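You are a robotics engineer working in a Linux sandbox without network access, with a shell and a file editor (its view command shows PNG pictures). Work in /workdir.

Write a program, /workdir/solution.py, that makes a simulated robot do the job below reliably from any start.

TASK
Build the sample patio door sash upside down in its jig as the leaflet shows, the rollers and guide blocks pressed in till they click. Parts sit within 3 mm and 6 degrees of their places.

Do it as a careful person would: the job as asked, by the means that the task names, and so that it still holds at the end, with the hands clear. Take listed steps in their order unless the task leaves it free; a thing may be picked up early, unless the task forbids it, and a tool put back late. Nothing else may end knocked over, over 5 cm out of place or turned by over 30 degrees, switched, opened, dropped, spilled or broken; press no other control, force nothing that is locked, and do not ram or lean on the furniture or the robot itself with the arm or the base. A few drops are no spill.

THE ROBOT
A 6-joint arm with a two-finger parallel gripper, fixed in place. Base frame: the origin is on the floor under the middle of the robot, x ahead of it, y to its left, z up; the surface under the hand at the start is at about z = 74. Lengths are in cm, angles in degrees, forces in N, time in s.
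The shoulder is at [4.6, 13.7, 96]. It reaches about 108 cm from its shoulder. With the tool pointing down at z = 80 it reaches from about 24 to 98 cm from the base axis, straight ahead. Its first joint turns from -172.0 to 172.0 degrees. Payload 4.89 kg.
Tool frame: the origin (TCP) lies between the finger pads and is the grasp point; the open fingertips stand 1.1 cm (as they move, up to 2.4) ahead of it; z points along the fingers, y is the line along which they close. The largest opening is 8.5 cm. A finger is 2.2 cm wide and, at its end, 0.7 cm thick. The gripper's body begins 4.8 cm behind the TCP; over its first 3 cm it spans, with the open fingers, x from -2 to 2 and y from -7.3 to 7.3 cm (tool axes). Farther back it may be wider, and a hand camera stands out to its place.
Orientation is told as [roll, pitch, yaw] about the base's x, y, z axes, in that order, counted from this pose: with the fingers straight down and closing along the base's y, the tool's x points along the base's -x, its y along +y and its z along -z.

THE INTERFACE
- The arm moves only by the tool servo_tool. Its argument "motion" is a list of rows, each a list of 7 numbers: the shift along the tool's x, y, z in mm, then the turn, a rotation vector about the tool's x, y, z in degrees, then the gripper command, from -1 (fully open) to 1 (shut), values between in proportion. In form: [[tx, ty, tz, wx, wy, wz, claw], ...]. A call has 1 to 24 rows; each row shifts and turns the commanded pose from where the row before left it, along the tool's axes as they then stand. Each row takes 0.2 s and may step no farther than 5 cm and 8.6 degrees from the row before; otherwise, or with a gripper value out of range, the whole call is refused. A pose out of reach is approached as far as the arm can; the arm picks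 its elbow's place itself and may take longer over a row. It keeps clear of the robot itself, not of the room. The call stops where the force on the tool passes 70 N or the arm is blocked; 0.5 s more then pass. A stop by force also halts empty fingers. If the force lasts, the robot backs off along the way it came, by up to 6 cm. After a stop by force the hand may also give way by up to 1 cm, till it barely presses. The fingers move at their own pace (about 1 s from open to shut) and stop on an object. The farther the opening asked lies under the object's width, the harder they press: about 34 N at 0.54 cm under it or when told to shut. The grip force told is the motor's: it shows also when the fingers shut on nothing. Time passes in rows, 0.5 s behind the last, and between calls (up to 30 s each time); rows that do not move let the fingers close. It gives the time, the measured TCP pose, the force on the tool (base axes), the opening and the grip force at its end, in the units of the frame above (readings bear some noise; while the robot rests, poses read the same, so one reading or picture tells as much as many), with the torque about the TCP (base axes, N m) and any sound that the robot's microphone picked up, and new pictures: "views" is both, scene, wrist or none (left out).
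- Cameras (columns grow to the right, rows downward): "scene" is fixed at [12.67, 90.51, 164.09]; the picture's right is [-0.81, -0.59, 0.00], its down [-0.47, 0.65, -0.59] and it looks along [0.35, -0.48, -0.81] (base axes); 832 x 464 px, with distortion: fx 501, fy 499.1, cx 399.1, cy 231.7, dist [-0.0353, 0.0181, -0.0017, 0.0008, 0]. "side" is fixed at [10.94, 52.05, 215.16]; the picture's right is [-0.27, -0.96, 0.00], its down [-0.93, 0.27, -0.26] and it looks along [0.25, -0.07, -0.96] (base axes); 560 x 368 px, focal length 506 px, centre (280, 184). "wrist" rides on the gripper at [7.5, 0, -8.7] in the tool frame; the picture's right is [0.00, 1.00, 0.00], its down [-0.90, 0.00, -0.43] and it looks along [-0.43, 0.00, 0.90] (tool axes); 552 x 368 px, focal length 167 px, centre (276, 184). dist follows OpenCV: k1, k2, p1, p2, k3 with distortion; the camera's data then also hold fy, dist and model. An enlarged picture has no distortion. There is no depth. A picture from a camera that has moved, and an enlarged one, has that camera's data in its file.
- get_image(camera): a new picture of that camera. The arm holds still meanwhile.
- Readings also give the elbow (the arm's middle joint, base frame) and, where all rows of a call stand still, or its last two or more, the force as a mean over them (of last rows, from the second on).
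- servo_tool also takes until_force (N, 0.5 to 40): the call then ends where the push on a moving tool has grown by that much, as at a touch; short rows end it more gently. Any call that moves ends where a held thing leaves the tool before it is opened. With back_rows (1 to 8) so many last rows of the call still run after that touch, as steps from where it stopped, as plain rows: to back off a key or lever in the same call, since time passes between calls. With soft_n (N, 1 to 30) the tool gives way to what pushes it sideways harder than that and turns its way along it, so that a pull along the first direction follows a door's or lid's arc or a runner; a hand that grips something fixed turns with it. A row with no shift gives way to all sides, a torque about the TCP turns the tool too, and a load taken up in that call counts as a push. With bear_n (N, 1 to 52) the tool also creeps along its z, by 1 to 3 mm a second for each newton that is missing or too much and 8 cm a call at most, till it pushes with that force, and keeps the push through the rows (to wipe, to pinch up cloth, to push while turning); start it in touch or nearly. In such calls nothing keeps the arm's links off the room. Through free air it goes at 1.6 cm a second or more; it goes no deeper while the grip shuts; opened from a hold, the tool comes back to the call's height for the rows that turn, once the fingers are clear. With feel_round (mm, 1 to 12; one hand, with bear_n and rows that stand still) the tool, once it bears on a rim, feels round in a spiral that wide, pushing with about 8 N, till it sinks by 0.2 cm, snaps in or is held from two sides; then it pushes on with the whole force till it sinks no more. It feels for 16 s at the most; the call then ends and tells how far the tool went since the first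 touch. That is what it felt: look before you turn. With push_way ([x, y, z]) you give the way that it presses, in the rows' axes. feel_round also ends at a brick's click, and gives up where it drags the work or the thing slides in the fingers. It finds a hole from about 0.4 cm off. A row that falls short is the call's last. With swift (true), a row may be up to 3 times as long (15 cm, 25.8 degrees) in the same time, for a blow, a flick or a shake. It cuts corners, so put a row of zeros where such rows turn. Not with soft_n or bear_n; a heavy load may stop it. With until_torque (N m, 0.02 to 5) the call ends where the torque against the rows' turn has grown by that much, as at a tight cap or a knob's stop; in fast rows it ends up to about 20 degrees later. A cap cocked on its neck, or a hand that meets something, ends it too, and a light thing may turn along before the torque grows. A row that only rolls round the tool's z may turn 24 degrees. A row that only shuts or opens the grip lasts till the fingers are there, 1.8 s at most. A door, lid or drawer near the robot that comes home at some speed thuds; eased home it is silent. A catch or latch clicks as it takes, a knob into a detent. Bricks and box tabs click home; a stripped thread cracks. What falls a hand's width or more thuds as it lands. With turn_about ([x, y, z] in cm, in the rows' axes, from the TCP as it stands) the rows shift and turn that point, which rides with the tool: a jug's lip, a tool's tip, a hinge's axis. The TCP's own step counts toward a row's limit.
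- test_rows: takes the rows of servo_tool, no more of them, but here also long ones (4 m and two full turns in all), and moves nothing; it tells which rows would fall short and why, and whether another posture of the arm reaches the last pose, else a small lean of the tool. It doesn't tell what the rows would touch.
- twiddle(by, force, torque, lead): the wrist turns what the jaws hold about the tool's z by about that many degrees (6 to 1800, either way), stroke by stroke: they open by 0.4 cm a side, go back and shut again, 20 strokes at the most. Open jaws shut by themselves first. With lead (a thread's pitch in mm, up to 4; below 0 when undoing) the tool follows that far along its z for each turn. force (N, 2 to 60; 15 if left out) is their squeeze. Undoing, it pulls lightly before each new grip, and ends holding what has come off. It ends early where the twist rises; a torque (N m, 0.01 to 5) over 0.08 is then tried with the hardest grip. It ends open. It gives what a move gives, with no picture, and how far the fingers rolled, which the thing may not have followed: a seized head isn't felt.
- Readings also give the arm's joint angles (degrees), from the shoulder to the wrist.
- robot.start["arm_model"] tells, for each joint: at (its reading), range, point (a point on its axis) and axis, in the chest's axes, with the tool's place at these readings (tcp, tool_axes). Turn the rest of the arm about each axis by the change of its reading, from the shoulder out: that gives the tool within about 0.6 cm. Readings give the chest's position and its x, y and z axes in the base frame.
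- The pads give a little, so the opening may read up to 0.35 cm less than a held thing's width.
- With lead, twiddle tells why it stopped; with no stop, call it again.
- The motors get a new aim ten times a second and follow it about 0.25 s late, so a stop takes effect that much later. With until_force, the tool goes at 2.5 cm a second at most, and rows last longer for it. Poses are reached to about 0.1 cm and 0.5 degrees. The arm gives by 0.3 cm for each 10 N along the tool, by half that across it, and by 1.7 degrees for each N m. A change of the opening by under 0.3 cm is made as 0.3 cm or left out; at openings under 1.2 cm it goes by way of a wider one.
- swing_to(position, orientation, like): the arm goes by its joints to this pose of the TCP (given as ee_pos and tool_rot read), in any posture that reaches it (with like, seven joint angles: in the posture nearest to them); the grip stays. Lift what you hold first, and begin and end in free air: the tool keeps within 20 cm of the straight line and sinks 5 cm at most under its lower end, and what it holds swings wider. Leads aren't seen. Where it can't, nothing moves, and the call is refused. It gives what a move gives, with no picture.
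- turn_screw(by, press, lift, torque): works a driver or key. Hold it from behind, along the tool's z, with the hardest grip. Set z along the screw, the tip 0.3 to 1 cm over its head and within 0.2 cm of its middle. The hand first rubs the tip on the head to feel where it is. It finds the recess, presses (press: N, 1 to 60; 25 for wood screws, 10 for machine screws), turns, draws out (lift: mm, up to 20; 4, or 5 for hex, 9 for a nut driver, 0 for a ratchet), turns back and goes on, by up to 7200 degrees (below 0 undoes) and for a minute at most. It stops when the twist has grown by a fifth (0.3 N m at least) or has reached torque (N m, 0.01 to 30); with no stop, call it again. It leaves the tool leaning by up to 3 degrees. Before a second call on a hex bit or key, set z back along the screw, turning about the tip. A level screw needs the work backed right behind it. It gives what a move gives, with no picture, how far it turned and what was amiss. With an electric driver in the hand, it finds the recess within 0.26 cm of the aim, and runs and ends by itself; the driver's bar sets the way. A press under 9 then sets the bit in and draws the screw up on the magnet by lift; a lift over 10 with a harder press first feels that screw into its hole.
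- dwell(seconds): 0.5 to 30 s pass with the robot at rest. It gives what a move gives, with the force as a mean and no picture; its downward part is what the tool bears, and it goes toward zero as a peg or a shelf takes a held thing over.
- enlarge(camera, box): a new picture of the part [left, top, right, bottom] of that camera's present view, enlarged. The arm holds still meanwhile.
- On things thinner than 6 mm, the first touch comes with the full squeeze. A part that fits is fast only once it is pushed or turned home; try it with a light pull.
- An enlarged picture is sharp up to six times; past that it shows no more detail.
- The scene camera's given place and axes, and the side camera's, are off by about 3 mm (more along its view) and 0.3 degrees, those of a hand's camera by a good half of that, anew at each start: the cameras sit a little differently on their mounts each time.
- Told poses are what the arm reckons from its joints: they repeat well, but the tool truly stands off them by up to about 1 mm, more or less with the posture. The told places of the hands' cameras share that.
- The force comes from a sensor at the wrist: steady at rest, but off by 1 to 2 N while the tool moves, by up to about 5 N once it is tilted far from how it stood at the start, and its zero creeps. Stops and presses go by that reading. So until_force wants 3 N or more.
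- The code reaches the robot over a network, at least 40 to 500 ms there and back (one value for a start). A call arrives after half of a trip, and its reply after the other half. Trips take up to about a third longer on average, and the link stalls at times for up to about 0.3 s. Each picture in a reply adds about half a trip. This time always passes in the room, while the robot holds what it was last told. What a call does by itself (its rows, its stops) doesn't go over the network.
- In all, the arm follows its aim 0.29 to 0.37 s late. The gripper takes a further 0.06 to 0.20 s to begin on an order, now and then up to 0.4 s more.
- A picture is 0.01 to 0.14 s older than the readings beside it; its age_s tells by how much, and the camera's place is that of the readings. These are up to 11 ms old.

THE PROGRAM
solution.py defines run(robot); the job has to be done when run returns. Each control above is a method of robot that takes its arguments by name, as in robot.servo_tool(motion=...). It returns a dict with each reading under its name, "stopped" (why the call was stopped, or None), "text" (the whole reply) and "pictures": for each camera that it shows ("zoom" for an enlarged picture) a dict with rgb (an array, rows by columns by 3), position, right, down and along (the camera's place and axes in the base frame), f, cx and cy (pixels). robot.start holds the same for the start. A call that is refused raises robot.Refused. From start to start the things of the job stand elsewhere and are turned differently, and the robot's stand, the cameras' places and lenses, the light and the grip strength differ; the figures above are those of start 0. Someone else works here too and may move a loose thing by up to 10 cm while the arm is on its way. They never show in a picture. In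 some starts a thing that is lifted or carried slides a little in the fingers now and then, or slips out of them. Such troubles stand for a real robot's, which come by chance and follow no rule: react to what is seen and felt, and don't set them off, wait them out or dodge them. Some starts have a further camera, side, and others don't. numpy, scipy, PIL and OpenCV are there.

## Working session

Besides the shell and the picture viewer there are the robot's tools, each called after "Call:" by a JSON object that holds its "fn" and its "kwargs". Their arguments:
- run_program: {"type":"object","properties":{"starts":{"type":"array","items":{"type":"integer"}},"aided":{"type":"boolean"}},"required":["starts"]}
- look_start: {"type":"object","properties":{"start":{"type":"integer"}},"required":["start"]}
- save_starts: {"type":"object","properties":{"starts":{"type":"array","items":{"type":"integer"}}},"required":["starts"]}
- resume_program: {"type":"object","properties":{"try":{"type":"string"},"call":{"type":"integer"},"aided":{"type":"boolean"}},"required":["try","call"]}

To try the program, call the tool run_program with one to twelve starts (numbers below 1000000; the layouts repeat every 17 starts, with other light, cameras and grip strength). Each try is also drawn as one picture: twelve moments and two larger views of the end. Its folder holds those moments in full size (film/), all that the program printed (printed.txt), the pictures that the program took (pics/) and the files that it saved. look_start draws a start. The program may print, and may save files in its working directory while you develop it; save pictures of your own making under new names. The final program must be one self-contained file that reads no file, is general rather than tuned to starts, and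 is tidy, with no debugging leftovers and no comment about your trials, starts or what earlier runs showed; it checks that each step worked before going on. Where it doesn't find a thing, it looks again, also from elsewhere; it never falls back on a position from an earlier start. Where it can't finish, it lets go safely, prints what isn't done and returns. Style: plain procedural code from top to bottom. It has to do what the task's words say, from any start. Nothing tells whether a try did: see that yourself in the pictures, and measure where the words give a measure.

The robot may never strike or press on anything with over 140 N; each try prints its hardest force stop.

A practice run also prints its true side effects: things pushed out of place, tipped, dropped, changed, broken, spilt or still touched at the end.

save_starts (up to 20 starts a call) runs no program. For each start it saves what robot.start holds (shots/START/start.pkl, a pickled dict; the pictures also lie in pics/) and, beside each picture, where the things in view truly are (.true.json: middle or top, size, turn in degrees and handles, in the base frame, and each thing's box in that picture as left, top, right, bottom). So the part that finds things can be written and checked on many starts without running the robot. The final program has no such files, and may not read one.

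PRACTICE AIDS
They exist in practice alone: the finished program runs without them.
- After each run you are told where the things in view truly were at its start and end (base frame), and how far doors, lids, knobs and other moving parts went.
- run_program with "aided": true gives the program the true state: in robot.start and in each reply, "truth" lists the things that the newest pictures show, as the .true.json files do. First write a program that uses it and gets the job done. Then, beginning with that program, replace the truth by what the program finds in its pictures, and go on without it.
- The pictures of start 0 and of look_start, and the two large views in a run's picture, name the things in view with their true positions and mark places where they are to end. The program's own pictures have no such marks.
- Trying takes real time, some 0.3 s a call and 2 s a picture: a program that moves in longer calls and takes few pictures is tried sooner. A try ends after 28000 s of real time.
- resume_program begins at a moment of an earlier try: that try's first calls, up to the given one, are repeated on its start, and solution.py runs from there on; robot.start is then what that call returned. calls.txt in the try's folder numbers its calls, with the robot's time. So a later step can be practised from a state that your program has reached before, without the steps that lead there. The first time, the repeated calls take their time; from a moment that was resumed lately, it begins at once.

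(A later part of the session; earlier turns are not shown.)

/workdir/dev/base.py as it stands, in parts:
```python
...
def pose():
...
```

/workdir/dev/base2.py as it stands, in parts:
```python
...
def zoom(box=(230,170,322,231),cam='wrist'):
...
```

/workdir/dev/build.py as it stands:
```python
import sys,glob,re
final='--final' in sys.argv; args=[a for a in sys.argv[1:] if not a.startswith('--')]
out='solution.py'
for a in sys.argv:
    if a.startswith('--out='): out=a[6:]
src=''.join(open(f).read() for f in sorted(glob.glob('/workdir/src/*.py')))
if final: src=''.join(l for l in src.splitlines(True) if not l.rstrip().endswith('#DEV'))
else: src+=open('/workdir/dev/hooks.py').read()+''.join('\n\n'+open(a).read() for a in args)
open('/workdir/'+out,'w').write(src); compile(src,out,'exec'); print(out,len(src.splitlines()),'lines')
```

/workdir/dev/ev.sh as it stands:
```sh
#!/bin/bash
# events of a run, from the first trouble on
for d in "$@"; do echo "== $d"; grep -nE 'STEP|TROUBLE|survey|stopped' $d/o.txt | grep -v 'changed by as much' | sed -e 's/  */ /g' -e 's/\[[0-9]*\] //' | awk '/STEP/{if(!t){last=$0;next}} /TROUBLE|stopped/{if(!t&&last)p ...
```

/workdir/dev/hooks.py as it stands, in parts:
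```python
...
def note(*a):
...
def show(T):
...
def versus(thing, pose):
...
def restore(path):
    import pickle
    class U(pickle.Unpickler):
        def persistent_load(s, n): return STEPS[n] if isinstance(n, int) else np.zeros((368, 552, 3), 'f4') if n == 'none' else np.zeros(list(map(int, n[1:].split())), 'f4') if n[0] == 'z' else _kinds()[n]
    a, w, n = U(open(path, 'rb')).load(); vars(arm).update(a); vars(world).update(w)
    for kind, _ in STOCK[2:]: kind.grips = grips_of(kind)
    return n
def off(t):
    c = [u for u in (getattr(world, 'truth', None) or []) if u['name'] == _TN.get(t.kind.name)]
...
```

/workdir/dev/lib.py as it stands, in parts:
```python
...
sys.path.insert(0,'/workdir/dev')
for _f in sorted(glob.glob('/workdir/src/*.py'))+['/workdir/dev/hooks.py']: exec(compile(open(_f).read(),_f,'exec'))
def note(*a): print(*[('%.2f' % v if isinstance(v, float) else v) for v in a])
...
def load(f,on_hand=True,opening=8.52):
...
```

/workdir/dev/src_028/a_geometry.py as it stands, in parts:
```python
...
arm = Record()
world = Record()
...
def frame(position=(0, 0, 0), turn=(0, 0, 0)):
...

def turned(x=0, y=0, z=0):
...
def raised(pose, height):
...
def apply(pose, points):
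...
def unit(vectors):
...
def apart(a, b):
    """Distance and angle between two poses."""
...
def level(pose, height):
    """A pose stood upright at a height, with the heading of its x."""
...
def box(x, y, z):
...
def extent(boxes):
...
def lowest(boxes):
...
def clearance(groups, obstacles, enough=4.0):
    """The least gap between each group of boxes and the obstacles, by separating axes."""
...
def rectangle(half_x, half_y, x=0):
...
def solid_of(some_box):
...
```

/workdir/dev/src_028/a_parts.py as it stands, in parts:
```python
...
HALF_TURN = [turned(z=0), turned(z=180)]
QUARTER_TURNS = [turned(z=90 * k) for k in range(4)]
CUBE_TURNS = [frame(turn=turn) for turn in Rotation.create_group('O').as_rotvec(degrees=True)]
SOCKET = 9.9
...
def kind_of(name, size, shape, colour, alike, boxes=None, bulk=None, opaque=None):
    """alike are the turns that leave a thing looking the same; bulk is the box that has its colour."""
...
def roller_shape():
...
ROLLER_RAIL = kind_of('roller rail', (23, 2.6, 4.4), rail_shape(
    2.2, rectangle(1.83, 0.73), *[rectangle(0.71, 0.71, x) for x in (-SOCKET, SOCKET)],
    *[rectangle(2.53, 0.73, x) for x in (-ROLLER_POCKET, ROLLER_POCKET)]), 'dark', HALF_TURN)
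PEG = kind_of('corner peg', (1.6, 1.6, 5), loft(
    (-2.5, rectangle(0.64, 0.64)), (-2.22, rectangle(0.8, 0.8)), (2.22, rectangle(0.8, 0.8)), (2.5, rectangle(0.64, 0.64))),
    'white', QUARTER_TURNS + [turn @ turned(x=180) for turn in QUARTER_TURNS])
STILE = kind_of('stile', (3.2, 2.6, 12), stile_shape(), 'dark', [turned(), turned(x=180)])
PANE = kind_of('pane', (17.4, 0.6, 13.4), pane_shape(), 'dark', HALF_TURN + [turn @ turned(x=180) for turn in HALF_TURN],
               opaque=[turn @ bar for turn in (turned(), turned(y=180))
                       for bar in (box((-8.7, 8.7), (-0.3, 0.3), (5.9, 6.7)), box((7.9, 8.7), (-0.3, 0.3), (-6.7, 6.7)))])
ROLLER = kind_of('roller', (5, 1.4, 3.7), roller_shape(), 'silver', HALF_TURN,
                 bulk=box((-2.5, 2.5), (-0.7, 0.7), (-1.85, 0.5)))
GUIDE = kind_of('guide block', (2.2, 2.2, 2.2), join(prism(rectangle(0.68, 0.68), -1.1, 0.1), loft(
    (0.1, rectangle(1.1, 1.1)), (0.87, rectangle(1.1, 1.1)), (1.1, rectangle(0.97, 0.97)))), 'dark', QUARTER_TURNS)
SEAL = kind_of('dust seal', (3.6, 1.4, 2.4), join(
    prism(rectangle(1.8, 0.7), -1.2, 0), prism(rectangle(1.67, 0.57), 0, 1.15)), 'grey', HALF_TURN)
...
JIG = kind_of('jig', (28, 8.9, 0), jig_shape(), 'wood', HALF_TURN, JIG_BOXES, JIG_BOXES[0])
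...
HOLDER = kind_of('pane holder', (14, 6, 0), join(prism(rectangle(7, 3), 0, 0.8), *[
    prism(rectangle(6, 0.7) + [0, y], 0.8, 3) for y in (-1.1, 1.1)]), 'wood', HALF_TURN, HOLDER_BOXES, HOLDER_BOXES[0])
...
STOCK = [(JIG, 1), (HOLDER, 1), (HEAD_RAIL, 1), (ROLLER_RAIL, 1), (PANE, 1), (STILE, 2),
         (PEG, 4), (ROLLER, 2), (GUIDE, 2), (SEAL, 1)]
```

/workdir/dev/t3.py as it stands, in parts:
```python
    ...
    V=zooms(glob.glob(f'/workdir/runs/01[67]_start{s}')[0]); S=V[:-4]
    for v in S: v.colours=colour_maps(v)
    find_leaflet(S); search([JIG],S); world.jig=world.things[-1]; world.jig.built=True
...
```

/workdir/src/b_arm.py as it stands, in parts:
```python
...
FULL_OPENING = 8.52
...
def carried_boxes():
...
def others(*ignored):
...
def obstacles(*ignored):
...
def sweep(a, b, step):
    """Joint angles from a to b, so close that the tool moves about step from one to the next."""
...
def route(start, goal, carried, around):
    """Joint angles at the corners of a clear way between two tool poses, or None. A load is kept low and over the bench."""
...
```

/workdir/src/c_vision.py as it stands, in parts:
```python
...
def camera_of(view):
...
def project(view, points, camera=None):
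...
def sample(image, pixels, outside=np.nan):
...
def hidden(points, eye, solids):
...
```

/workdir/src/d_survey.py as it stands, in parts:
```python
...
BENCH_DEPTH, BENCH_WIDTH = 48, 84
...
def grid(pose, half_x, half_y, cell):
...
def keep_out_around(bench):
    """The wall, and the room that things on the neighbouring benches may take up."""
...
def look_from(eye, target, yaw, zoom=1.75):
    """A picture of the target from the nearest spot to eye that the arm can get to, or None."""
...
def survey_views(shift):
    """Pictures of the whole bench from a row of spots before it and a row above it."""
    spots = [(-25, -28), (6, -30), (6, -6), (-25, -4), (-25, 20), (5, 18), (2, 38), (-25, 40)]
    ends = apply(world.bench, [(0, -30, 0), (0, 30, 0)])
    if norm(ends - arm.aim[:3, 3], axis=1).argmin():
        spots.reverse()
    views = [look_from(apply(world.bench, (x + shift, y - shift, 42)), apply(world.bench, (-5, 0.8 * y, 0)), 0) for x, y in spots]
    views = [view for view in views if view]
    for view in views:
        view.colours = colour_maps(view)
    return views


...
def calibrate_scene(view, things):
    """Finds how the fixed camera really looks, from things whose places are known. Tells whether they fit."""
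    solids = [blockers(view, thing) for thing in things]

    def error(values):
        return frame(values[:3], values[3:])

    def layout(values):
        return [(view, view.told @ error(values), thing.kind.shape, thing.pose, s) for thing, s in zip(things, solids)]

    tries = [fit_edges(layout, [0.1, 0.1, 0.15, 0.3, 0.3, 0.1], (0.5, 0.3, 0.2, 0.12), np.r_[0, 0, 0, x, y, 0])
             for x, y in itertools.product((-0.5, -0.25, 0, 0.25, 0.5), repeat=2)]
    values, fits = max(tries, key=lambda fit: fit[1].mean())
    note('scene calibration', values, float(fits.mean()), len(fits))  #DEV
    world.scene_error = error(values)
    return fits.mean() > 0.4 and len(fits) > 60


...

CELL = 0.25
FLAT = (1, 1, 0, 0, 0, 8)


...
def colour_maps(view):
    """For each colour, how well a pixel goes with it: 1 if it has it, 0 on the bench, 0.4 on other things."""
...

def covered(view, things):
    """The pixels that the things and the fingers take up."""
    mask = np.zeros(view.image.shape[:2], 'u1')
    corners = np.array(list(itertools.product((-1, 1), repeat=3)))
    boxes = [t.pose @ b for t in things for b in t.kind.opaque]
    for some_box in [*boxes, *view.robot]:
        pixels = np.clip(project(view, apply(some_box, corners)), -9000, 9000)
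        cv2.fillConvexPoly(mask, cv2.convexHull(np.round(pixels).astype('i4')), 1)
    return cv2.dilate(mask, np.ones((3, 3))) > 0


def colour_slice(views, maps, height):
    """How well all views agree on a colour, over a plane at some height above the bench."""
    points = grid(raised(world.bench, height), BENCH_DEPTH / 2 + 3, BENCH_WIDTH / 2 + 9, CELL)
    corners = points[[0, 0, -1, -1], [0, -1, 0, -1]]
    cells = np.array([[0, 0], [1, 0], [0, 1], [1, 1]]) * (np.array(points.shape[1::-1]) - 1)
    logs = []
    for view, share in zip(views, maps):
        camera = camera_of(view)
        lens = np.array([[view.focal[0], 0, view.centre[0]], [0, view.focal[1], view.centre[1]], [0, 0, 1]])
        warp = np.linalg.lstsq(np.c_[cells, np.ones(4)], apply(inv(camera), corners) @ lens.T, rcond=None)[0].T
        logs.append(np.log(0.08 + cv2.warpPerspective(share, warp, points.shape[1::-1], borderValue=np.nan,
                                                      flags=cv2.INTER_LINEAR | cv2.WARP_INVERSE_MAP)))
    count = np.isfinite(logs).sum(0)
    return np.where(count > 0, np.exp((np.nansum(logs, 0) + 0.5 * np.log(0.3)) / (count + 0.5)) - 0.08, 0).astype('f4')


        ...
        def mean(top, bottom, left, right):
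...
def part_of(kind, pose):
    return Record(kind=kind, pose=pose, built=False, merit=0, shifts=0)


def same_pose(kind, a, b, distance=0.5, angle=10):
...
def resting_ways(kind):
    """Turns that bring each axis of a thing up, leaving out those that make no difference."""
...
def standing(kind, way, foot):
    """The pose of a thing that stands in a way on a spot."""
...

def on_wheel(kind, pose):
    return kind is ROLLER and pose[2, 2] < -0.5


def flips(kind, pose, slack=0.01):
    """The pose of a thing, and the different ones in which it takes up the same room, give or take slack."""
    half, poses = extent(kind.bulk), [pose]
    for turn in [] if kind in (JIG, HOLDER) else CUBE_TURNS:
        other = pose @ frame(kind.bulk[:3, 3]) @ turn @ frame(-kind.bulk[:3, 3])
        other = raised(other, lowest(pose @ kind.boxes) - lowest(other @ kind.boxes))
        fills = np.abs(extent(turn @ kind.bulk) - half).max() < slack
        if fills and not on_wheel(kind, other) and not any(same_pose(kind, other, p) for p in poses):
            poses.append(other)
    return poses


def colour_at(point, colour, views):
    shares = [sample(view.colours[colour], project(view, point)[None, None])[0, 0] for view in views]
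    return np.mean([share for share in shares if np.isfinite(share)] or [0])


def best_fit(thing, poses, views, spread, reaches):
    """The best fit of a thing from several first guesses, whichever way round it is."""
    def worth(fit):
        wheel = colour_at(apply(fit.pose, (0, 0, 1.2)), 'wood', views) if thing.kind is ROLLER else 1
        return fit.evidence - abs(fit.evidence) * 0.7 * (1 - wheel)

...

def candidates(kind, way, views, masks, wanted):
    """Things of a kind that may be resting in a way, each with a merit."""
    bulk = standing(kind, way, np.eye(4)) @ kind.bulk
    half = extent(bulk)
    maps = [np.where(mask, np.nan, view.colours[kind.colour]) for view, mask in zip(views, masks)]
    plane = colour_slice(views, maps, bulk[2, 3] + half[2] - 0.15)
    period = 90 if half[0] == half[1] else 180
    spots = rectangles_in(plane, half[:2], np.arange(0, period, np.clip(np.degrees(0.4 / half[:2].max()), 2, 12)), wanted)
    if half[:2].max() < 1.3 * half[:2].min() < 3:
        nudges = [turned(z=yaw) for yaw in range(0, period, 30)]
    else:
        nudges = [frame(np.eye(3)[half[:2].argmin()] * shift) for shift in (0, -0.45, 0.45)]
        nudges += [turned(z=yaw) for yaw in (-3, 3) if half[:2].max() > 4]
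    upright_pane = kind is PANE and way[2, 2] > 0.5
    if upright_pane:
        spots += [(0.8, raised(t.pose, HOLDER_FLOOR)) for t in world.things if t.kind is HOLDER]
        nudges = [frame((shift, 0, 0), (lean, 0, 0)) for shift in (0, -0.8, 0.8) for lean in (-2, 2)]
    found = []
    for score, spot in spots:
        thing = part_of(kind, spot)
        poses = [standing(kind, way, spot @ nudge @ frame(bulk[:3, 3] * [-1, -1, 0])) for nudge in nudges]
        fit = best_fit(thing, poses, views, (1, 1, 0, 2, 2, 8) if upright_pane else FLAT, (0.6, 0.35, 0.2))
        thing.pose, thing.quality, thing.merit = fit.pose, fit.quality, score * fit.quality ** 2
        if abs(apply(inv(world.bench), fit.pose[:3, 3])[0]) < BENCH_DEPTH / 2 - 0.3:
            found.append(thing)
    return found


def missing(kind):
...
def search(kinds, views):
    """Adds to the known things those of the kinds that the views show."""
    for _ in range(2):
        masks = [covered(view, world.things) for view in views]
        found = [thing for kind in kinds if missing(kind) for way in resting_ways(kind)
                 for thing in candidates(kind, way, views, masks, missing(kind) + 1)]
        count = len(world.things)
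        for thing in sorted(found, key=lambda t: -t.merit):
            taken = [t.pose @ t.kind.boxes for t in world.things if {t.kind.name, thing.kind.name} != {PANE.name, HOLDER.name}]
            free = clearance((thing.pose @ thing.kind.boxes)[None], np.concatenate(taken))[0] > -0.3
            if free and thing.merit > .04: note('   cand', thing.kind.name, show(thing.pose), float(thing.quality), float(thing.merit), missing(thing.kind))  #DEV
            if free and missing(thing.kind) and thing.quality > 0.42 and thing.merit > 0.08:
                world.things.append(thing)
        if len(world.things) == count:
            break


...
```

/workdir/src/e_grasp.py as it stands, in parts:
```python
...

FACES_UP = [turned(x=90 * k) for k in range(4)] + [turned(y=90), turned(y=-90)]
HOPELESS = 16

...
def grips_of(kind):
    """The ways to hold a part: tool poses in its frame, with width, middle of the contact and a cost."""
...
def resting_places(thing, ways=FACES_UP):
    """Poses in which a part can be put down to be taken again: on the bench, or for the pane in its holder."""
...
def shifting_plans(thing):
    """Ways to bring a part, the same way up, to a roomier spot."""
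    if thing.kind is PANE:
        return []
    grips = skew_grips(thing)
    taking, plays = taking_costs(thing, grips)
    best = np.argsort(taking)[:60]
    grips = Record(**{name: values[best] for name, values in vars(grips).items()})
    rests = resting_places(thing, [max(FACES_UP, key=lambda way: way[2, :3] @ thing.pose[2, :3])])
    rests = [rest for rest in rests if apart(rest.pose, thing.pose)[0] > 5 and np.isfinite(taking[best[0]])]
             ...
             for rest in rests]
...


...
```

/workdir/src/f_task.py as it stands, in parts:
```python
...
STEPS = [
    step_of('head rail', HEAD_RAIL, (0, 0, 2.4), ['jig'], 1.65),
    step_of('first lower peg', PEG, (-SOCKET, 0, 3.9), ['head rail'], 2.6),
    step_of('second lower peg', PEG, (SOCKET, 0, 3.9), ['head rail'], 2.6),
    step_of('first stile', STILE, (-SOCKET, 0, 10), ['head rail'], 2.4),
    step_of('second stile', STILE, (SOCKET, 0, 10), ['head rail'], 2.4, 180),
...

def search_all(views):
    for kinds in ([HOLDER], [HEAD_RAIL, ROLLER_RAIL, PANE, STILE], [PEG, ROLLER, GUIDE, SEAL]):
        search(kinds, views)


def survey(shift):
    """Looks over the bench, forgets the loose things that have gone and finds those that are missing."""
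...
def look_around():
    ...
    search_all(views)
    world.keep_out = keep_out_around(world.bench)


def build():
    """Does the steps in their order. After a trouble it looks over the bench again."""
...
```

```bash
cd /workdir && python3 - <<'E'
p='src/a_parts.py'; s=open(p).read()
s=s.replace("""ROLLER = kind_of('roller', (5, 1.4, 3.7), roller_shape(), 'silver', HALF_TURN,
                 bulk=box((-2.5, 2.5), (-0.7, 0.7), (-1.85, 0.5)))
""","""ROLLER_BOXES = [box((-2.5, 2.5), (-0.7, 0.7), (-1.85, 0.5)), box((-1.5, 1.5), (-0.42, 0.42), (0.5, 1.85))]
ROLLER = kind_of('roller', (5, 1.4, 3.7), roller_shape(), 'silver', HALF_TURN, ROLLER_BOXES, ROLLER_BOXES[0])
""")
s=s.replace("(1.1, rectangle(0.97, 0.97)))), 'dark', QUARTER_TURNS)","(1.1, rectangle(0.97, 0.97)))), 'dark', QUARTER_TURNS,\n    [box((-1.1, 1.1), (-1.1, 1.1), (0.1, 1.1)), box((-0.68, 0.68), (-0.68, 0.68), (-1.1, 0.1))])")
s=s.replace("CUBE_TURNS =","FACES_UP = [turned(x=90 * k) for k in range(4)] + [turned(y=90), turned(y=-90)]\nCUBE_TURNS =")
open(p,'w').write(s)
p='src/e_grasp.py'; s=open(p).read()
s=s.replace("FACES_UP = [turned(x=90 * k) for k in range(4)] + [turned(y=90), turned(y=-90)]\n","")
s=s.replace("    rests = resting_places(thing, [max(FACES_UP, key=lambda way: way[2, :3] @ thing.pose[2, :3])])","    rests = resting_places(thing, [nearest_way(thing.kind, thing.pose)])")
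open(p,'w').write(s)
p='src/d_survey.py'; s=open(p).read()
s=s.replace("itertools.product((-0.5, -0.25, 0, 0.25, 0.5), repeat=2)]","itertools.product((-0.6, -0.3, 0, 0.3, 0.6), repeat=2)]")
a=s.index("def covered("); b=s.index("def colour_slice(")
s=s[:a]+'''def covered(view, boxes):
    """The pixels that some boxes take up."""
    mask = np.zeros(view.image.shape[:2], 'u1')
    camera = camera_of(view)
    corners = np.array(list(itertools.product((-1, 1), repeat=3)))
    lattice = np.array([a + (b - a) * k / 8 for a, b in itertools.combinations(corners, 2) if norm(a - b) == 2 for k in range(9)])
    for some_box in boxes:
        points = apply(some_box, lattice)
        points = points[(points - camera[:3, 3]) @ camera[:3, 2] > 1]
        if len(points):
            cv2.fillConvexPoly(mask, cv2.convexHull(np.round(project(view, points)).astype('i4')), 1)
    return cv2.dilate(mask, np.ones((3, 3))) > 0


def unexplained(view, colour, things):
    """A view's map of a colour, with gaps where the robot and some things are."""
    return np.where(covered(view, [*view.robot, *(t.pose @ b for t in things for b in t.kind.boxes)]), np.nan, view.colours[colour])


'''+s[b:]
a=s.index("def on_wheel("); b=s.index("def colour_at(")
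s=s[:a]+'''def on_wheel(kind, pose):
    return kind is ROLLER and pose[2, 2] < -0.5


def nearest_way(kind, pose):
    """The way of standing on a face that is most like a pose."""
    return max((way for way in FACES_UP if not on_wheel(kind, way)), key=lambda way: way[2, :3] @ pose[2, :3])


def underside(kind, pose):
    return apply(pose, kind.shape.edges[:, 0])[:, 2].min()


def flips(kind, pose, slack=0.01):
    """The pose of a thing, and the different ones in which it takes up the same room, give or take slack."""
    half, poses = extent(kind.bulk), [pose]
    for turn in [] if kind in (JIG, HOLDER) else CUBE_TURNS:
        other = pose @ frame(kind.bulk[:3, 3]) @ turn @ frame(-kind.bulk[:3, 3])
        other = raised(other, lowest(pose @ kind.bulk[None]) - lowest(other @ kind.bulk[None]))
        fills = np.abs(extent(turn @ kind.bulk) - half).max() < slack
        if fills and underside(kind, other) > world.top - 0.7 and not any(same_pose(kind, other, p) for p in poses):
            poses.append(other)
    return poses


'''+s[b:]
s=s.replace('''def candidates(kind, way, views, masks, wanted):''','''def candidates(kind, way, views, maps, wanted):''')
s=s.replace('''    maps = [np.where(mask, np.nan, view.colours[kind.colour]) for view, mask in zip(views, masks)]
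''','')
s=s.replace('''        masks = [covered(view, world.things) for view in views]
        found = [thing for kind in kinds if missing(kind) for way in resting_ways(kind)
                 for thing in candidates(kind, way, views, masks, missing(kind) + 1)]
''','''        maps = {kind.name: [unexplained(view, kind.colour, world.things) for view in views] for kind in kinds if missing(kind)}
        found = [thing for kind in kinds if missing(kind) for way in resting_ways(kind)
                 for thing in candidates(kind, way, views, maps[kind.name], missing(kind) + 1)]
''')
s+='''

# ---------------------------------------------------------------- finding parts that have fallen

FREE = (0.5, 0.5, 0.5, 8, 8, 8)


def skin_of(kind):
    """Spots on the faces that have a part's colour, and their normals, scaled by each spot's share of the outline."""
    spots, normals = [], []
    for face in (some_box @ turn for some_box in kind.opaque[:1 if kind is ROLLER else None] for turn in FACES_UP):
        half = norm(face[:3, :2], axis=0)
        steps = [(np.arange(count) + 0.5) / count * 2 - 1 for count in np.clip(np.round(half / 0.35), 1, 10)]
        on_face = apply(face, list(itertools.product(*steps, [1])))
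        spots += [*on_face]
        normals += [unit(face[:3, 2]) * half.prod() / len(on_face)] * len(on_face)
    return np.array(spots), 4 * np.array(normals) / norm(normals, axis=1).sum()


def stray_colour(kind, views):
    """For each view, where a part's colour shows against the bench, the jig or the holder and is not accounted for."""
    things, top = [t for t in world.things if t.kind.colour != 'wood'], world.bench @ box((-24, 24), (-42, 42), (-0.1, 0))
    return [np.where(covered(view, [top]), unexplained(view, kind.colour, things), np.nan) for view in views]


def stray_spots(kind, views):
    """The few spots on or a little over the bench that have a part's colour from all sides."""
    heights, maps = (0.6, 1.6, 2.8, 4.2, 6), stray_colour(kind, views)
    shares = np.array([cv2.blur(colour_slice(views, maps, height), (4, 4)) for height in heights]).ravel()
    points = np.array([grid(raised(world.bench, height), *SLICE, CELL) for height in heights]).reshape(-1, 3)
    spots = []
    while len(spots) < 3 and shares.max() > 0.4:
        spots.append(points[shares.argmax()])
        shares[norm((points - spots[-1])[:, :2], axis=1) < 1.5 + kind.half.max()] = 0
    return spots


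def best_covers(kind, spot, views):
    """The poses at a spot in which a part's outline best covers its colour, found by trial, and how well they do."""
    spots, normals = skin_of(kind)
    maps = [np.nan_to_num(2 * share - 1, nan=-0.15).astype('f4') for share in stray_colour(kind, views)]
    chance = np.random.default_rng(0)
    levers = np.sqrt((spots ** 2).sum(1).mean() - (spots ** 2).mean(0))

    def cover(turns, places):
        points = spots @ turns.transpose(0, 2, 1) + places[:, None]
        sunk = np.maximum(world.top - points[..., 2].min(1), 0)
        points[..., 2] += sunk[:, None]
        places[:, 2] += sunk
        sights = [np.einsum('pij,pi->pj', turns, unit(camera_of(view)[:3, 3] - places)) for view in views]
        return np.mean([((sight @ normals.T).clip(0) * sample(share, project(view, points), -0.15)).sum(1)
                        for view, share, sight in zip(views, maps, sights)], 0)

    turns = Rotation.from_quat(chance.normal(size=(4000, 4))).as_matrix()
    places = spot - np.einsum('pij,pj->pi', turns, chance.choice(spots, 4000)) + chance.normal(0, 0.4, (4000, 3))
    best = cover(turns, places).argsort()[-12:]
    for noise in np.geomspace(0.6, 0.06, 14):
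        steps = chance.normal(0, noise, (12, 50, 6)) * (np.arange(50) > 0)[:, None]
        turns = turns[best].repeat(50, 0) @ Rotation.from_rotvec(steps[..., 3:].reshape(-1, 3) / levers).as_matrix()
        places = (places[best, None] + 0.6 * steps[..., :3]).reshape(-1, 3)
        covers = cover(turns, places)
        best = covers.reshape(12, 50).argmax(1) + 50 * np.arange(12)
    best = best[np.argsort(-covers[best])[:6]]
    return [np.r_[np.c_[turns[k], places[k]], [[0, 0, 0, 1]]] for k in best], covers[best[0]]


def locate(kind, spot, views):
    """A part at a spot in whatever pose fits best. It lies flat on the bench if it nearly does."""
    poses, cover = best_covers(kind, spot, views)
    thing = part_of(kind, poses[0])
    fit = best_fit(thing, poses, views, FREE, (0.5, 0.3, 0.2, 0.12))
    way = nearest_way(kind, fit.pose)
    flat = standing(kind, way, level(fit.pose @ inv(way), world.top))
    if (apart(flat, fit.pose) < (0.8, 20)).all():
        flat = best_fit(thing, [flat], views, FLAT, (0.5, 0.3, 0.2, 0.12))
        fit = flat if flat.quality > 0.9 * fit.quality else fit
    thing.pose, thing.quality, thing.merit = fit.pose, fit.quality, max(cover, 0) * fit.quality
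    note('   locate', kind.name, len(views), show(fit.pose), 'cover', float(cover), 'q', float(fit.quality), fit.count, versus(thing, fit.pose))  #DEV
    return thing


def views_round(spot, large):
    """Close pictures of a spot from the sides from which it can be seen."""
    solids = [solid_of(t.pose @ b) for t in world.things for b in t.kind.boxes]
    eyes = [spot + (32 if large else 24) * turned(z=yaw)[:3, :3] @ unit(np.array([0.7, 0, 1])) for yaw in range(0, 360, 45)]
    eyes = [eye for eye in eyes if not hidden(spot[None] + [0, 0, 0.5], eye, solids)[0]]
    eyes = [spot + [0, 0, 30]] + eyes[::2 if len(eyes) > 5 else 1]
    return with_colours([look_from(eye, spot, 0, 1.8 if large else 3) for eye in eyes])


def find_fallen(views):
    """Takes a close look at the parts that are in doubt, and at spots where a missing part may lie in any pose."""
    checked = []
    for _ in range(8):
        guesses = [t for t in world.things if t.doubtful]
        guesses = guesses or [locate(kind, spot, views) for kind, _ in STOCK[2:] if missing(kind) for spot in stray_spots(kind, views)]
        guesses = [t for t in guesses if t.doubtful or (t.merit > 0.05 and all(apart(t.pose, pose)[0] > 2 for pose in checked))]
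        if not guesses:
            return
        guess = max(guesses, key=lambda t: t.merit)
        checked.append(guess.pose)
        world.things = others(guess)
        world.keep_out = np.concatenate([world.keep_out, guess.pose @ guess.kind.boxes])
        close = views_round(guess.pose[:3, 3], guess.kind.half.max() > 3)
        world.keep_out = keep_out_around(world.bench)
        spot = apply(guess.pose, guess.kind.opaque[0][:3, 3])
        found = [locate(kind, spot, close) for kind, _ in STOCK[2:] if missing(kind) and close]
        if found and max(t.merit for t in found) > 0.2:
            world.things.append(max(found, key=lambda t: t.merit))
'''
s=s.replace("""    views = [look_from(apply(world.bench, (x + shift, y - shift, 42)), apply(world.bench, (-5, 0.8 * y, 0)), 0) for x, y in spots]
    views = [view for view in views if view]
    for view in views:
        view.colours = colour_maps(view)
    return views
""","""    return with_colours([look_from(apply(world.bench, (x + shift, y - shift, 42)), apply(world.bench, (-5, 0.8 * y, 0)), 0)
                         for x, y in spots])
""")
s=s.replace('''def covered(view, boxes):''','''def with_colours(views):
    """The views that could be taken, each with its maps of colours."""
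    return [Record(**vars(view), colours=colour_maps(view)) for view in views if view]


def covered(view, boxes):''')
s=s.replace("CELL = 0.25\n","CELL = 0.25\nSLICE = (BENCH_DEPTH / 2 + 3, BENCH_WIDTH / 2 + 9)\n").replace("points = grid(raised(world.bench, height), BENCH_DEPTH / 2 + 3, BENCH_WIDTH / 2 + 9, CELL)","points = grid(raised(world.bench, height), *SLICE, CELL)")
s=s.replace("built=False, merit=0, shifts=0)","built=False, doubtful=False, merit=0, shifts=0)")
s=s.replace("""                world.things.append(thing)
        if len(world.things) == count:""","""                thing.doubtful = thing.quality < 0.55 and thing.kind not in (JIG, HOLDER)
                world.things.append(thing)
        if len(world.things) == count:""")
open(p,'w').write(s)
p='src/f_task.py'; s=open(p).read()
s=s.replace("""        search(kinds, views)

""","""        search(kinds, views)
    find_fallen(views)

""")
s=s.replace("""    search_all(views)
    world.keep_out = keep_out_around(world.bench)
""","""    world.keep_out = keep_out_around(world.bench)
    search_all(views)
""")
open(p,'w').write(s)
p='dev/hooks.py'; s=open(p).read()
s=s.replace("    for kind, _ in STOCK[2:]: kind.grips = grips_of(kind)\n    return n","    for kind, _ in STOCK[2:]: kind.grips = grips_of(kind)\n    for t in world.things: vars(t).setdefault('doubtful', False)\n    return n")
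open(p,'w').write(s)
E
cat > /tmp/t.py <<'E'
exec(open('/workdir/dev/lib.py').read())
import time
restore('runs/028_start34/s_381.pkl')
fs=sorted(glob.glob('runs/028_start34/pics/*zoom.png'),key=lambda f:int(os.path.basename(f).split('_')[0]))
V=with_colours([load(f,opening=0) for f in fs[-10:-2]])
t0=time.time()
for sp in stray_spots(ROLLER,V): print(sp); locate(ROLLER,sp,V); print(time.time()-t0)
for k in (GUIDE,PEG,SEAL,ROLLER_RAIL,STILE,PANE):
    T=[t for t in world.things if t.kind is k and not t.built][:1]
    keep_=world.things; world.things=others(*T); print(k.name,[show(t.pose) for t in T])
    for sp in stray_spots(k,V): locate(k,sp,V)
    world.things=keep_; print(time.time()-t0)
E
python3 /tmp/t.py
```

```text
[67.88 25.88 75.56]
   locate roller 8 [69.36 27.26 75.82] [-179.8  -32.8   43.1] cover 0.40 q 0.64 222 ERR [-0.14  0.06  0.02] yaw 43.1/44.0 tilt 32.8/147
0.6453263759613037
[70.88 28.62 76.76]
   locate roller 8 [69.36 27.26 75.82] [-179.8  -32.7   43.1] cover 0.40 q 0.64 222 ERR [-0.14  0.06  0.02] yaw 43.1/44.0 tilt 32.7/147
1.2124807834625244
[36.12 62.12 75.56]
   locate roller 8 [35.89 60.56 77.02] [ 14.4 -44.7 -98.1] cover -0.01 q 0.42 54 ERR [-22.61  23.56 -16.88] yaw -98.1/-90.0 tilt 46.5/0
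1.5946426391601562
guide block ['[63.99 24.66 75.06] [ 0.   0.  20.8]']
   locate guide block 8 [64.   24.68 75.06] [  0.    0.  110.2] cover 0.55 q 0.76 112 ERR [-0.1   0.08 -0.04] yaw 110.2/112.0 tilt 0.0/0
   locate guide block 8 [60.68 48.93 74.4 ] [ 43.5  49.2 -37.2] cover 0.08 q 0.58 24 ERR [-3.42 24.33 -0.7 ] yaw -37.2/112.0 tilt 61.7/0
   locate guide block 8 [60.08 36.69 75.64] [137.2  27.1  31.8] cover 0.06 q 0.38 27 ERR [-4.02 12.09  0.54] yaw 31.8/112.0 tilt 49.2/0
3.1895408630371094
corner peg []
   locate corner peg 8 [68.83 27.09 76.82] [ 154.9  -60.3 -111.9] cover 0.30 q 0.48 155 ERR [10.43 -5.41 -1.08] yaw -111.9/90.0 tilt 63.3/0
   locate corner peg 8 [79.46 41.57 75.92] [ -7.4  52.7 177.4] cover -0.05 q 0.20 20 ERR [21.06  9.07 -1.98] yaw 177.4/90.0 tilt 53.1/0
   locate corner peg 8 [77.43 39.48 78.46] [ 56.8  28.8 -89.8] cover -0.06 q 0.37 27 ERR [19.03  6.98  0.56] yaw -89.8/90.0 tilt 61.3/0
4.3837549686431885
dust seal ['[43.14  3.66 75.16] [  0.    0.  116.9]']
   locate dust seal 8 [43.17  3.62 75.16] [  0.   0. -63.] cover 0.08 q 0.70 80 ERR [-0.13  0.02 -0.04] yaw -63.0/-63.0 tilt 0.0/0
   locate dust seal 8 [69.53 27.45 76.82] [  2.6 -31.7  41.8] cover 0.23 q 0.54 117 ERR [26.23 23.85  1.62] yaw 41.8/-63.0 tilt 31.8/0
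   locate dust seal 8 [68.69 26.63 76.06] [  -0.6   33.5 -136.6] cover 0.23 q 0.46 134 ERR [25.39 23.03  0.86] yaw -136.6/-63.0 tilt 33.5/0
5.624231338500977
roller rail []
   locate roller rail 8 [59.18 41.94 77.51] [-39.5  -7.1  95.4] cover -0.08 q 0.43 451 ERR [  0.68  -0.56 -14.69] yaw 95.4/-90.0 tilt 40.0/0
   locate roller rail 8 [34.99 41.71 78.65] [-171.8   -7.9  -91.2] cover -0.05 q 0.79 124 ERR [-23.51  -0.79 -13.55] yaw -91.2/-90.0 tilt 11.3/0
   locate roller rail 8 [33.82 52.42 86.92] [-94.5  81.8  -4.7] cover -0.08 q 0.72 115 ERR [-24.68   9.92  -5.28] yaw -4.7/-90.0 tilt 89.4/0
8.535472631454468
stile []
   locate stile 8 [58.9  47.82 79.33] [-30.7  18.5  69.5] cover -0.06 q 0.26 240 ERR [ 0.4  -4.48 -4.67] yaw 69.5/-90.0 tilt 35.3/0
   locate stile 8 [59.35 36.3  79.64] [140.2  18.3  47.5] cover -0.05 q 0.23 204 ERR [ 0.95  3.8  -4.36] yaw 47.5/90.0 tilt 43.2/0
   locate stile 8 [34.94 36.71 79.81] [-8.5 37.  83.8] cover -0.05 q 0.56 81 ERR [-23.46   4.21  -4.19] yaw 83.8/90.0 tilt 37.8/0
11.314022064208984
pane []
   locate pane 8 [59.45 42.31 82.28] [  7.7 -11.2 -89.8] cover -0.04 q 0.40 259 ERR [ 0.95 -0.19 -1.62] yaw -89.8/-90.0 tilt 13.6/0
   locate pane 8 [59.61 40.3  84.4 ] [-137.7   83.1  -48.2] cover -0.06 q 0.35 281 ERR [ 1.11 -2.2   0.5 ] yaw -48.2/-90.0 tilt 84.9/0
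   locate pane 8 [35.78 34.39 82.37] [171.2   5.4  89.1] cover 0.03 q 0.63 166 ERR [-22.72  -8.11  -1.53] yaw 89.1/-90.0 tilt 10.3/0
13.57613205909729
```

```bash
cd /workdir && python3 - <<'E'
p='src/d_survey.py'; s=open(p).read()
s=s.replace("""    maps = [np.nan_to_num(2 * share - 1, nan=-0.15).astype('f4') for share in stray_colour(kind, views)]
""","""    maps = stray_colour(kind, views)
""")
s=s.replace("""        sights = [np.einsum('pij,pi->pj', turns, unit(camera_of(view)[:3, 3] - places)) for view in views]
        return np.mean([((sight @ normals.T).clip(0) * sample(share, project(view, points), -0.15)).sum(1)
                        for view, share, sight in zip(views, maps, sights)], 0)
""","""        areas = np.array([np.einsum('pij,pi->pj', turns, unit(camera_of(view)[:3, 3] - places)) @ normals.T for view in views]).clip(0)
        shares = np.array([sample(share, project(view, points)) for view, share in zip(views, maps)])
        return np.nansum(areas * (2 * shares - 1), (0, 2)) / (0.5 + np.isfinite(shares).mean(2).sum(0))
""")
open(p,'w').write(s)
p='dev/t3.py'; s=open(p).read()
s=s.replace("for v in S: v.colours=colour_maps(v)","S=with_colours(S); find_fallen=lambda v:None")
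open(p,'w').write(s)
E
python3 /tmp/t.py | cut -c1-150 | grep -v 'cover -'; (python3 dev/t3.py 0 1 2 3 4 5 6 7 8 > /tmp/o1 &  python3 dev/t3.py 9 10 11 12 13 14 15 16 > /tmp/o2; wait); cat /tmp/o1 /tmp/o2 | grep -v calib | cut -c1-200
```

```text
[67.88 25.88 75.56]
   locate roller 8 [69.36 27.26 75.82] [ 179.8   32.9 -136.9] cover 0.87 q 0.64 222 ERR [-0.14  0.06  0.02] yaw -136.9/44.0 tilt 32.9/147
0.7235491275787354
[70.88 28.62 76.76]
   locate roller 8 [69.36 27.26 75.82] [-179.8  -33.    43.2] cover 0.87 q 0.64 223 ERR [-0.14  0.06  0.02] yaw 43.2/44.0 tilt 33.0/147
1.3352370262145996
[36.12 62.12 75.56]
   locate roller 8 [35.74 61.55 75.14] [-129.3    9.   -88.3] cover 0.62 q 0.44 44 ERR [-22.76  24.55 -18.76] yaw -88.3/-90.0 tilt 51.3/0
1.7560920715332031
guide block ['[63.99 24.66 75.06] [ 0.   0.  20.8]']
   locate guide block 8 [64.   24.68 75.06] [ 0.   0.  20.2] cover 1.00 q 0.76 112 ERR [-0.1   0.08 -0.04] yaw 20.2/112.0 tilt 0.0/0
   locate guide block 8 [59.87 47.98 76.03] [  1.6   8.5 -42.3] cover 0.87 q 0.50 35 ERR [-4.23 23.38  0.93] yaw -42.3/112.0 tilt 8.6/0
   locate guide block 8 [59.6 37.3 75.8] [ 18.4  12.2 -86. ] cover 0.83 q 0.38 36 ERR [-4.5 12.7  0.7] yaw -86.0/112.0 tilt 22.0/0
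3.644137382507324
corner peg []
   locate corner peg 8 [68.9  27.07 76.71] [-117.6   -5.5  132.1] cover 0.68 q 0.48 146 ERR [10.5  -5.43 -1.19] yaw 132.1/90.0 tilt 62.5/0
   locate corner peg 8 [81.56 42.23 75.14] [-104.4  -47.1  115.6] cover 0.36 q 0.33 14 ERR [23.16  9.73 -2.76] yaw 115.6/90.0 tilt 80.3/0
   locate corner peg 8 [78.62 38.72 80.  ] [46.4 17.8 35.4] cover 0.33 q 0.27 42 ERR [20.22  6.22  2.1 ] yaw 35.4/90.0 tilt 49.0/0
5.020609617233276
dust seal ['[43.14  3.66 75.16] [  0.    0.  116.9]']
   locate dust seal 8 [43.17  3.62 75.16] [  0.   0. 117.] cover 0.50 q 0.70 80 ERR [-0.13  0.02 -0.04] yaw 117.0/-63.0 tilt 0.0/0
   locate dust seal 8 [69.53 27.45 76.82] [  -2.5   31.7 -138.2] cover 0.56 q 0.54 117 ERR [26.23 23.85  1.62] yaw -138.2/-63.0 tilt 31.8/0
   locate dust seal 8 [69.53 27.45 76.82] [  -2.5   31.7 -138.1] cover 0.56 q 0.54 117 ERR [26.23 23.85  1.62] yaw -138.1/-63.0 tilt 31.7/0
6.387451171875
roller rail []
   locate roller rail 8 [59.05 41.08 80.57] [ 88.7 -26.9  89.9] cover 0.29 q 0.34 632 ERR [  0.55  -1.42 -11.63] yaw 89.9/-90.0 tilt 88.9/0
   locate roller rail 8 [33.68 25.74 78.92] [115.1   7.1  89. ] cover 0.39 q 0.87 90 ERR [-24.82 -16.76 -13.28] yaw 89.0/-90.0 tilt 65.1/0
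   locate roller rail 8 [33.76 43.4  78.68] [ 58.4   6.8 -89.1] cover 0.51 q 0.85 120 ERR [-24.74   0.9  -13.52] yaw -89.1/-90.0 tilt 58.7/0
9.687030553817749
stile []
   locate stile 8 [58.64 46.06 76.86] [ 90.3 -57.2 179.6] cover 0.52 q 0.45 288 ERR [ 0.14 -6.24 -7.14] yaw 179.6/-90.0 tilt 89.8/0
   locate stile 8 [58.95 39.27 76.43] [ 91.2 -75.6  -1.1] cover 0.49 q 0.55 259 ERR [ 0.55  6.77 -7.57] yaw -1.1/90.0 tilt 89.7/0
   locate stile 8 [34.47 39.66 76.98] [-98.8  24.8  -4.9] cover 0.58 q 0.84 66 ERR [-23.93   7.16  -7.02] yaw -4.9/90.0 tilt 82.0/0
12.86571455001831
pane []
   locate pane 8 [59.83 42.62 83.01] [175.8 -18.   89. ] cover 0.52 q 0.43 265 ERR [ 1.33  0.12 -0.89] yaw 89.0/-90.0 tilt 18.5/0
   locate pane 8 [58.6  43.65 82.2 ] [ 14.8   0.  -89.8] cover 0.51 q 0.31 432 ERR [ 0.1   1.15 -1.7 ] yaw -89.8/-90.0 tilt 14.8/0
   locate pane 8 [31.68 39.52 82.68] [-137.5  -13.7  -92.1] cover 0.73 q 0.75 128 ERR [-26.82  -2.98  -1.22] yaw -92.1/-90.0 tilt 44.3/0
15.453546524047852
0 [58.65 42.54 73.99] [ 0.  0. 90.] []
1 [58.51 47.39 74.  ] [ 0.  0. 90.] []
2 [63.52 32.61 73.94] [ 0.   0.  90.1] []
3 [73.52 32.55 73.93] [ 0.  0. 90.] []
4 [63.49 37.61 74.01] [ 0.  0. 90.] []
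5 [73.54 47.57 73.95] [ 0.  0. 90.] []
6 [58.48 42.44 73.99] [ 0.  0. 90.] []
7 [63.46 32.52 73.96] [ 0.  0. 90.] ['corner peg e0.08 yaw-0 up1.0 q0.59']
8 [73.42 37.58 73.99] [ 0.  0. 90.] []
9 [63.5  37.52 73.98] [ 0.  0. 90.] []
10 [68.49 37.61 73.96] [ 0.  0. 90.] []
11 [68.42 42.52 73.96] [ 0.  0. 90.] []
12 [68.52 37.58 73.99] [ 0.  0. 90.] []
13 [68.49 47.52 73.98] [ 0.  0. 90.] []
14 [63.45 37.5  73.95] [ 0.   0.  90.1] []
15 [78.51 32.51 73.99] [ 0.   0.  89.9] []
16 [63.58 37.52 73.98] [ 0.  0. 90.] []
```

```bash
cd /workdir && python3 - <<'E'
p='src/d_survey.py'; s=open(p).read()
s=s.replace("""    maps = stray_colour(kind, views)
    chance""","""    maps = [np.nan_to_num(2 * share - 1, nan=-0.1) for share in stray_colour(kind, views)]
    chance""")
s=s.replace("""        shares = np.array([sample(share, project(view, points)) for view, share in zip(views, maps)])
        return np.nansum(areas * (2 * shares - 1), (0, 2)) / (0.5 + np.isfinite(shares).mean(2).sum(0))
""","""        return (areas * [sample(share, project(view, points), 0) for view, share in zip(views, maps)]).sum(2).mean(0)
""")
s=s.replace("""    thing.pose, thing.quality, thing.merit = fit.pose, fit.quality, max(cover, 0) * fit.quality
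""","""    thing.pose, thing.quality, thing.merit = fit.pose, fit.quality, max(cover, 0) * fit.quality * could_rest(kind, fit.pose)
""")
s=s.replace('''def locate(kind, spot, views):''','''def could_rest(kind, pose):
    """Whether a part at a pose is over the bench, stands on something and is not inside anything."""
    gap = clearance((pose @ kind.boxes)[None], np.concatenate([t.pose @ t.kind.boxes for t in world.things]))[0]
    over_bench = (np.abs(apply(inv(world.bench), pose[:3, 3])[:2]) < (BENCH_DEPTH / 2 + 0.5, BENCH_WIDTH / 2 + 3)).all()
    return over_bench and gap > -0.9 and min(gap, underside(kind, pose) - world.top) < 0.7


def locate(kind, spot, views):''')
s=s.replace("(t.merit > 0.05 and","(t.merit > 0.03 and")
s=s.replace("float(fit.quality), fit.count, versus(thing, fit.pose))  #DEV\n    return thing","float(fit.quality), fit.count, 'merit', float(thing.merit), versus(thing, fit.pose))  #DEV\n    return thing")
open(p,'w').write(s)
E
python3 /tmp/t.py | cut -c1-120 | grep -v 'merit 0.00' | grep locate
cat > dev/m_drop.py <<'E'
_send, _travel = send, travel
_drop = Record(after=None, rng=None, counts={})
def travel(goal):
    if arm.load and not getattr(arm.load, 'safe', False):
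        k = arm.load.kind.name
        key = (k, len(world.built))
        if _drop.rng.random() < CHANCE.get(k, 0) and _drop.counts.get(key, 0) < MOST:
            _drop.counts[key] = _drop.counts.get(key, 0) + 1
            c = route(arm.aim, goal, carried_boxes(), obstacles())
            n = sum(len(sweep(a, b, 3)) for a, b in zip(c, c[1:])) if c else 1
            _drop.after = 1 + int(_drop.rng.integers(max(1, min(n - 2, 24))))
    try: _travel(goal)
    finally: _drop.after = None
def send(poses, options):
    if _drop.after is None or not arm.load: return _send(poses, options)
    if len(poses) <= _drop.after - 1:
        _drop.after -= len(poses); return _send(poses, options)
    n, _drop.after = _drop.after, None
    _send(poses[:n], options)
    note('DROP', arm.load.kind.name, show(arm.aim @ arm.hold))
    arm.claw = float(np.clip(1 - 2 * (arm.opening + 1) / FULL_OPENING, -1, 1)); _send(poses[n:n + 3] or [arm.aim], {})
    _send([arm.aim] * 3, {}); arm.claw = 1.0; _send([arm.aim] * 6, {})
    return _send([arm.aim], {})
def build_all():
    """like build, but goes on past independent steps that fail"""
    _drop.rng = np.random.default_rng(SEED + int(world.bench[0, 3] * 7 + world.bench[1, 3] * 100))
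    while True:
        try: return build()
        except Trouble as t:
            step = next(s for s in STEPS if s.name not in world.built)
            note('FAILED', step.name, t); print('FAILED', step.name, t)
            if step.kind not in (ROLLER, GUIDE, SEAL): raise
            world.built[step.name] = None; world.upset = True
E
cat > /tmp/m.py <<'E'
RESUME=[f for d in ('028_start42','028_start47','028_start45') for f in __import__('glob').glob('/workdir/runs/%s/s_*.pkl'%d) if f[-7:-4] in CALLS]
CHANCE={'roller':.7,'guide block':.8,'dust seal':.8,'corner peg':.8}; MOST=2; SEED=1
def body(): build_all()
E
grep -E 'DUMP.*(pane|roller rail)' runs/028_start4[257]/o.txt
```

```text
   locate roller 8 [69.36 27.26 75.82] [ 179.8   32.7 -136.9] cover 0.45 q 0.64 222 merit 0.29 ERR [-0.14  0.06  0.02] y
   locate roller 8 [69.36 27.26 75.82] [ 179.8   32.9 -136.9] cover 0.45 q 0.64 223 merit 0.29 ERR [-0.14  0.06  0.02] y
   locate roller 8 [36.28 61.69 73.7 ] [171.5   2.5  91.3] cover 0.09 q 0.37 60 merit 0.03 ERR [-22.22  24.69 -20.2 ] ya
   locate guide block 8 [64.   24.68 75.06] [  0.    0.  -69.8] cover 0.59 q 0.76 112 merit 0.45 ERR [-0.1   0.08 -0.04]
   locate dust seal 8 [43.17  3.62 75.16] [  0.   0. 117.] cover 0.18 q 0.70 80 merit 0.13 ERR [-0.13  0.02 -0.04] yaw 1
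   locate pane 8 [60.07 44.19 82.06] [175.2   3.5 -89.4] cover 0.01 q 0.46 203 merit 0.01 ERR [ 1.57  1.69 -1.84] yaw -8
runs/028_start42/o.txt:[26] DUMP 161 pane
runs/028_start42/o.txt:[30] DUMP 222 roller rail
runs/028_start45/o.txt:[36] DUMP 173 pane
runs/028_start45/o.txt:[54] DUMP 289 roller rail
runs/028_start47/o.txt:[26] DUMP 158 pane
runs/028_start47/o.txt:[46] DUMP 315 roller rail
```

```bash
cd /workdir && cat > dev/m_drop1.py <<'E'
CHANCE={'roller':.6,'guide block':.7,'dust seal':.7,'corner peg':.4,'stile':.4}; MOST=2; SEED=1
_build = build
def build():
    global build
    mine, build = build, _build
    try: build_all()
    finally: build = mine
E
python3 dev/build.py dev/m_drop.py dev/m_drop1.py; W=170 N=14 dev/ev.sh runs/028_start4[257]
```

```text
solution.py 1910 lines
== runs/028_start42
359:STEP first guide block guide block 3.08 pick [87.44 13.05 77.42] [180. 0. -76.4] place [73.61 27.69 97.22] [180. 0. -89.9] 2.20 0.00 True
369:servo 11 [0.06 0.38] t603.5 [79.46, 11.8, 87.89] [-0.2, 0.2, 103.2] F[0.4, -0.2, -0.2] w0.0 stopped in row 6: the held thing left the tool; the commanded pose is now 
371:TROUBLE the guide block slipped out of the fingers
386:survey: missing [] []
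388:STEP first guide block guide block 3.11 pick [83.15 12.28 77.42] [180. 0. 102.7] place [73.61 27.69 97.22] [180. 0. 90.1] 2.20 0.00 True
423:STEP second guide block guide block 3.21 pick [57.03 13.61 77.42] [180. 0. 49.9] place [73.58 47.51 97.22] [180. 0. 90.1] 2.20 0.00 True
458:STEP dust seal dust seal 2.67 pick [57.94 19.37 77.65] [180. 0. 37.4] place [73.6 37.62 97.15] [180. 0. 90.1] 1.14 0.00 True
== runs/028_start45
243:STEP second upper peg corner peg 13.45 pick [71.14 80.66 78.11] [180. -45. 24.3] place [63.77 13.85 78.11] [180. -45. -75.] 2.50 45 False
253:servo 24 [0.1 0.13] t423.0 [75.92, 70.98, 90.34] [-2.2, 40.5, -174.0] F[-0.8, 0.9, -2.0] w0.0 stopped in row 9: the held thing left the tool; the commanded pose is no
255:TROUBLE the corner peg slipped out of the fingers
271:survey: missing [] []
273:STEP second upper peg corner peg 11.90 pick [69.07 76.82 77.16] [-180. 30. -174.1] place [66.08 52.32 92.75] [180. -60. -0.1] 1.60 0.00 True
300:STEP roller rail roller rail 1.35 pick [55.65 44.83 77.38] [-180. 0. -105.9] place [68.48 42.45 93.38] [180. 0. -90.] 2.60 0.00 True
308:TROUBLE the roller rail is not where it was
321:survey: missing [] []
323:STEP roller rail roller rail 1.26 pick [54.56 35.62 77.38] [-180. 0. -107.4] place [68.48 42.45 93.38] [180. 0. -90.] 2.60 0.00 True
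350:STEP first roller roller 17.11 pick [70.28 21.1 76.49] [180. 0. 28.7] place [66.66 36.93 95.68] [ 0.2 90. 0. ] 5.00 0.00 True
388:STEP second roller roller 20.59 pick [80.98 37.08 76.49] [-180. -0. -170.7] place [84. 33. 76.49] [-180. 0. -180.] 5.00 0.00 False
409:STEP second roller roller 13.02 pick [84.6 32.98 76.49] [-180. -0. 180.] place [66.7 47.93 95.68] [ 0.2 90. 0. ] 5.00 0.00 True
418:servo 24 [0.11 0.09] t713.5 [84.62, 32.88, 78.63] [0.1, 0.1, -0.2] F[-0.2, -0.1, 0.6] w0.0 stopped in row 1: the held thing left the tool; the commanded pose is now t
420:TROUBLE the roller slipped out of the fingers
== runs/028_start47
201:STEP first upper peg corner peg 2.71 pick [58.92 77.69 79.74] [180. -15. 29.2] place [68.54 38.27 93.14] [-180. -15. -90.2] 1.60 0.00 True
212:servo 24 [0.26 0.46] t315.8 [62.54, 41.62, 96.31] [1.3, 11.4, 115.3] F[0.1, -0.4, 0.5] w0.0 stopped in row 24: the held thing left the tool; the commanded pose is now
214:TROUBLE the corner peg slipped out of the fingers
227:survey: missing [] []
229:STEP first upper peg corner peg 17.57 pick [66.56 70.08 79.74] [180. -15. 26.7] place [68.54 38.27 93.14] [180. -15. -90.2] 1.60 0.00 True
256:STEP second upper peg roller rail 2.99 pick [55.88 41.77 78.52] [180. -15. -98.4] place [83.15 17.27 78.52] [-180. -15. -120.] 2.60 0 False
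277:STEP second upper peg corner peg 9.59 pick [61.36 46.31 77.41] [180. -15. -68.6] place [56.43 43.13 77.41] [180. -15. -75.] 3.00 15 False
323:STEP roller rail roller rail 1.91 pick [83.23 17.24 78.52] [-180. -15. -120.2] place [68.5 47.96 94.52] [180. -15. -90.] 2.60 0.00 True
334:servo 22 [0.18 0.48] t510.8 [82.64, 19.75, 91.26] [-0.2, 15.4, 59.8] F[0.5, -0.5, -0.3] w0.0 stopped in row 5: the held thing left the tool; the commanded pose is now
336:TROUBLE the roller rail slipped out of the fingers
349:survey: missing [] []
351:STEP roller rail roller rail 1.91 pick [82.74 18.73 78.52] [-180. -15. -119.3] place [68.5 47.96 94.52] [180. -15. -90.] 2.60 0.00 True
378:STEP first roller roller 13.22 pick [58.13 17.38 76.46] [-180. -0. -83.3] place [66.75 42.14 95.66] [-0.2 90. 0. ] 5.00 0.00 True
415:STEP second roller roller 14.38 pick [87.1 38.94 76.46] [-180. 0. -160.1] place [66.7 53.14 95.66] [-0.2 90. 0. ] 5.00 0.00 True
```

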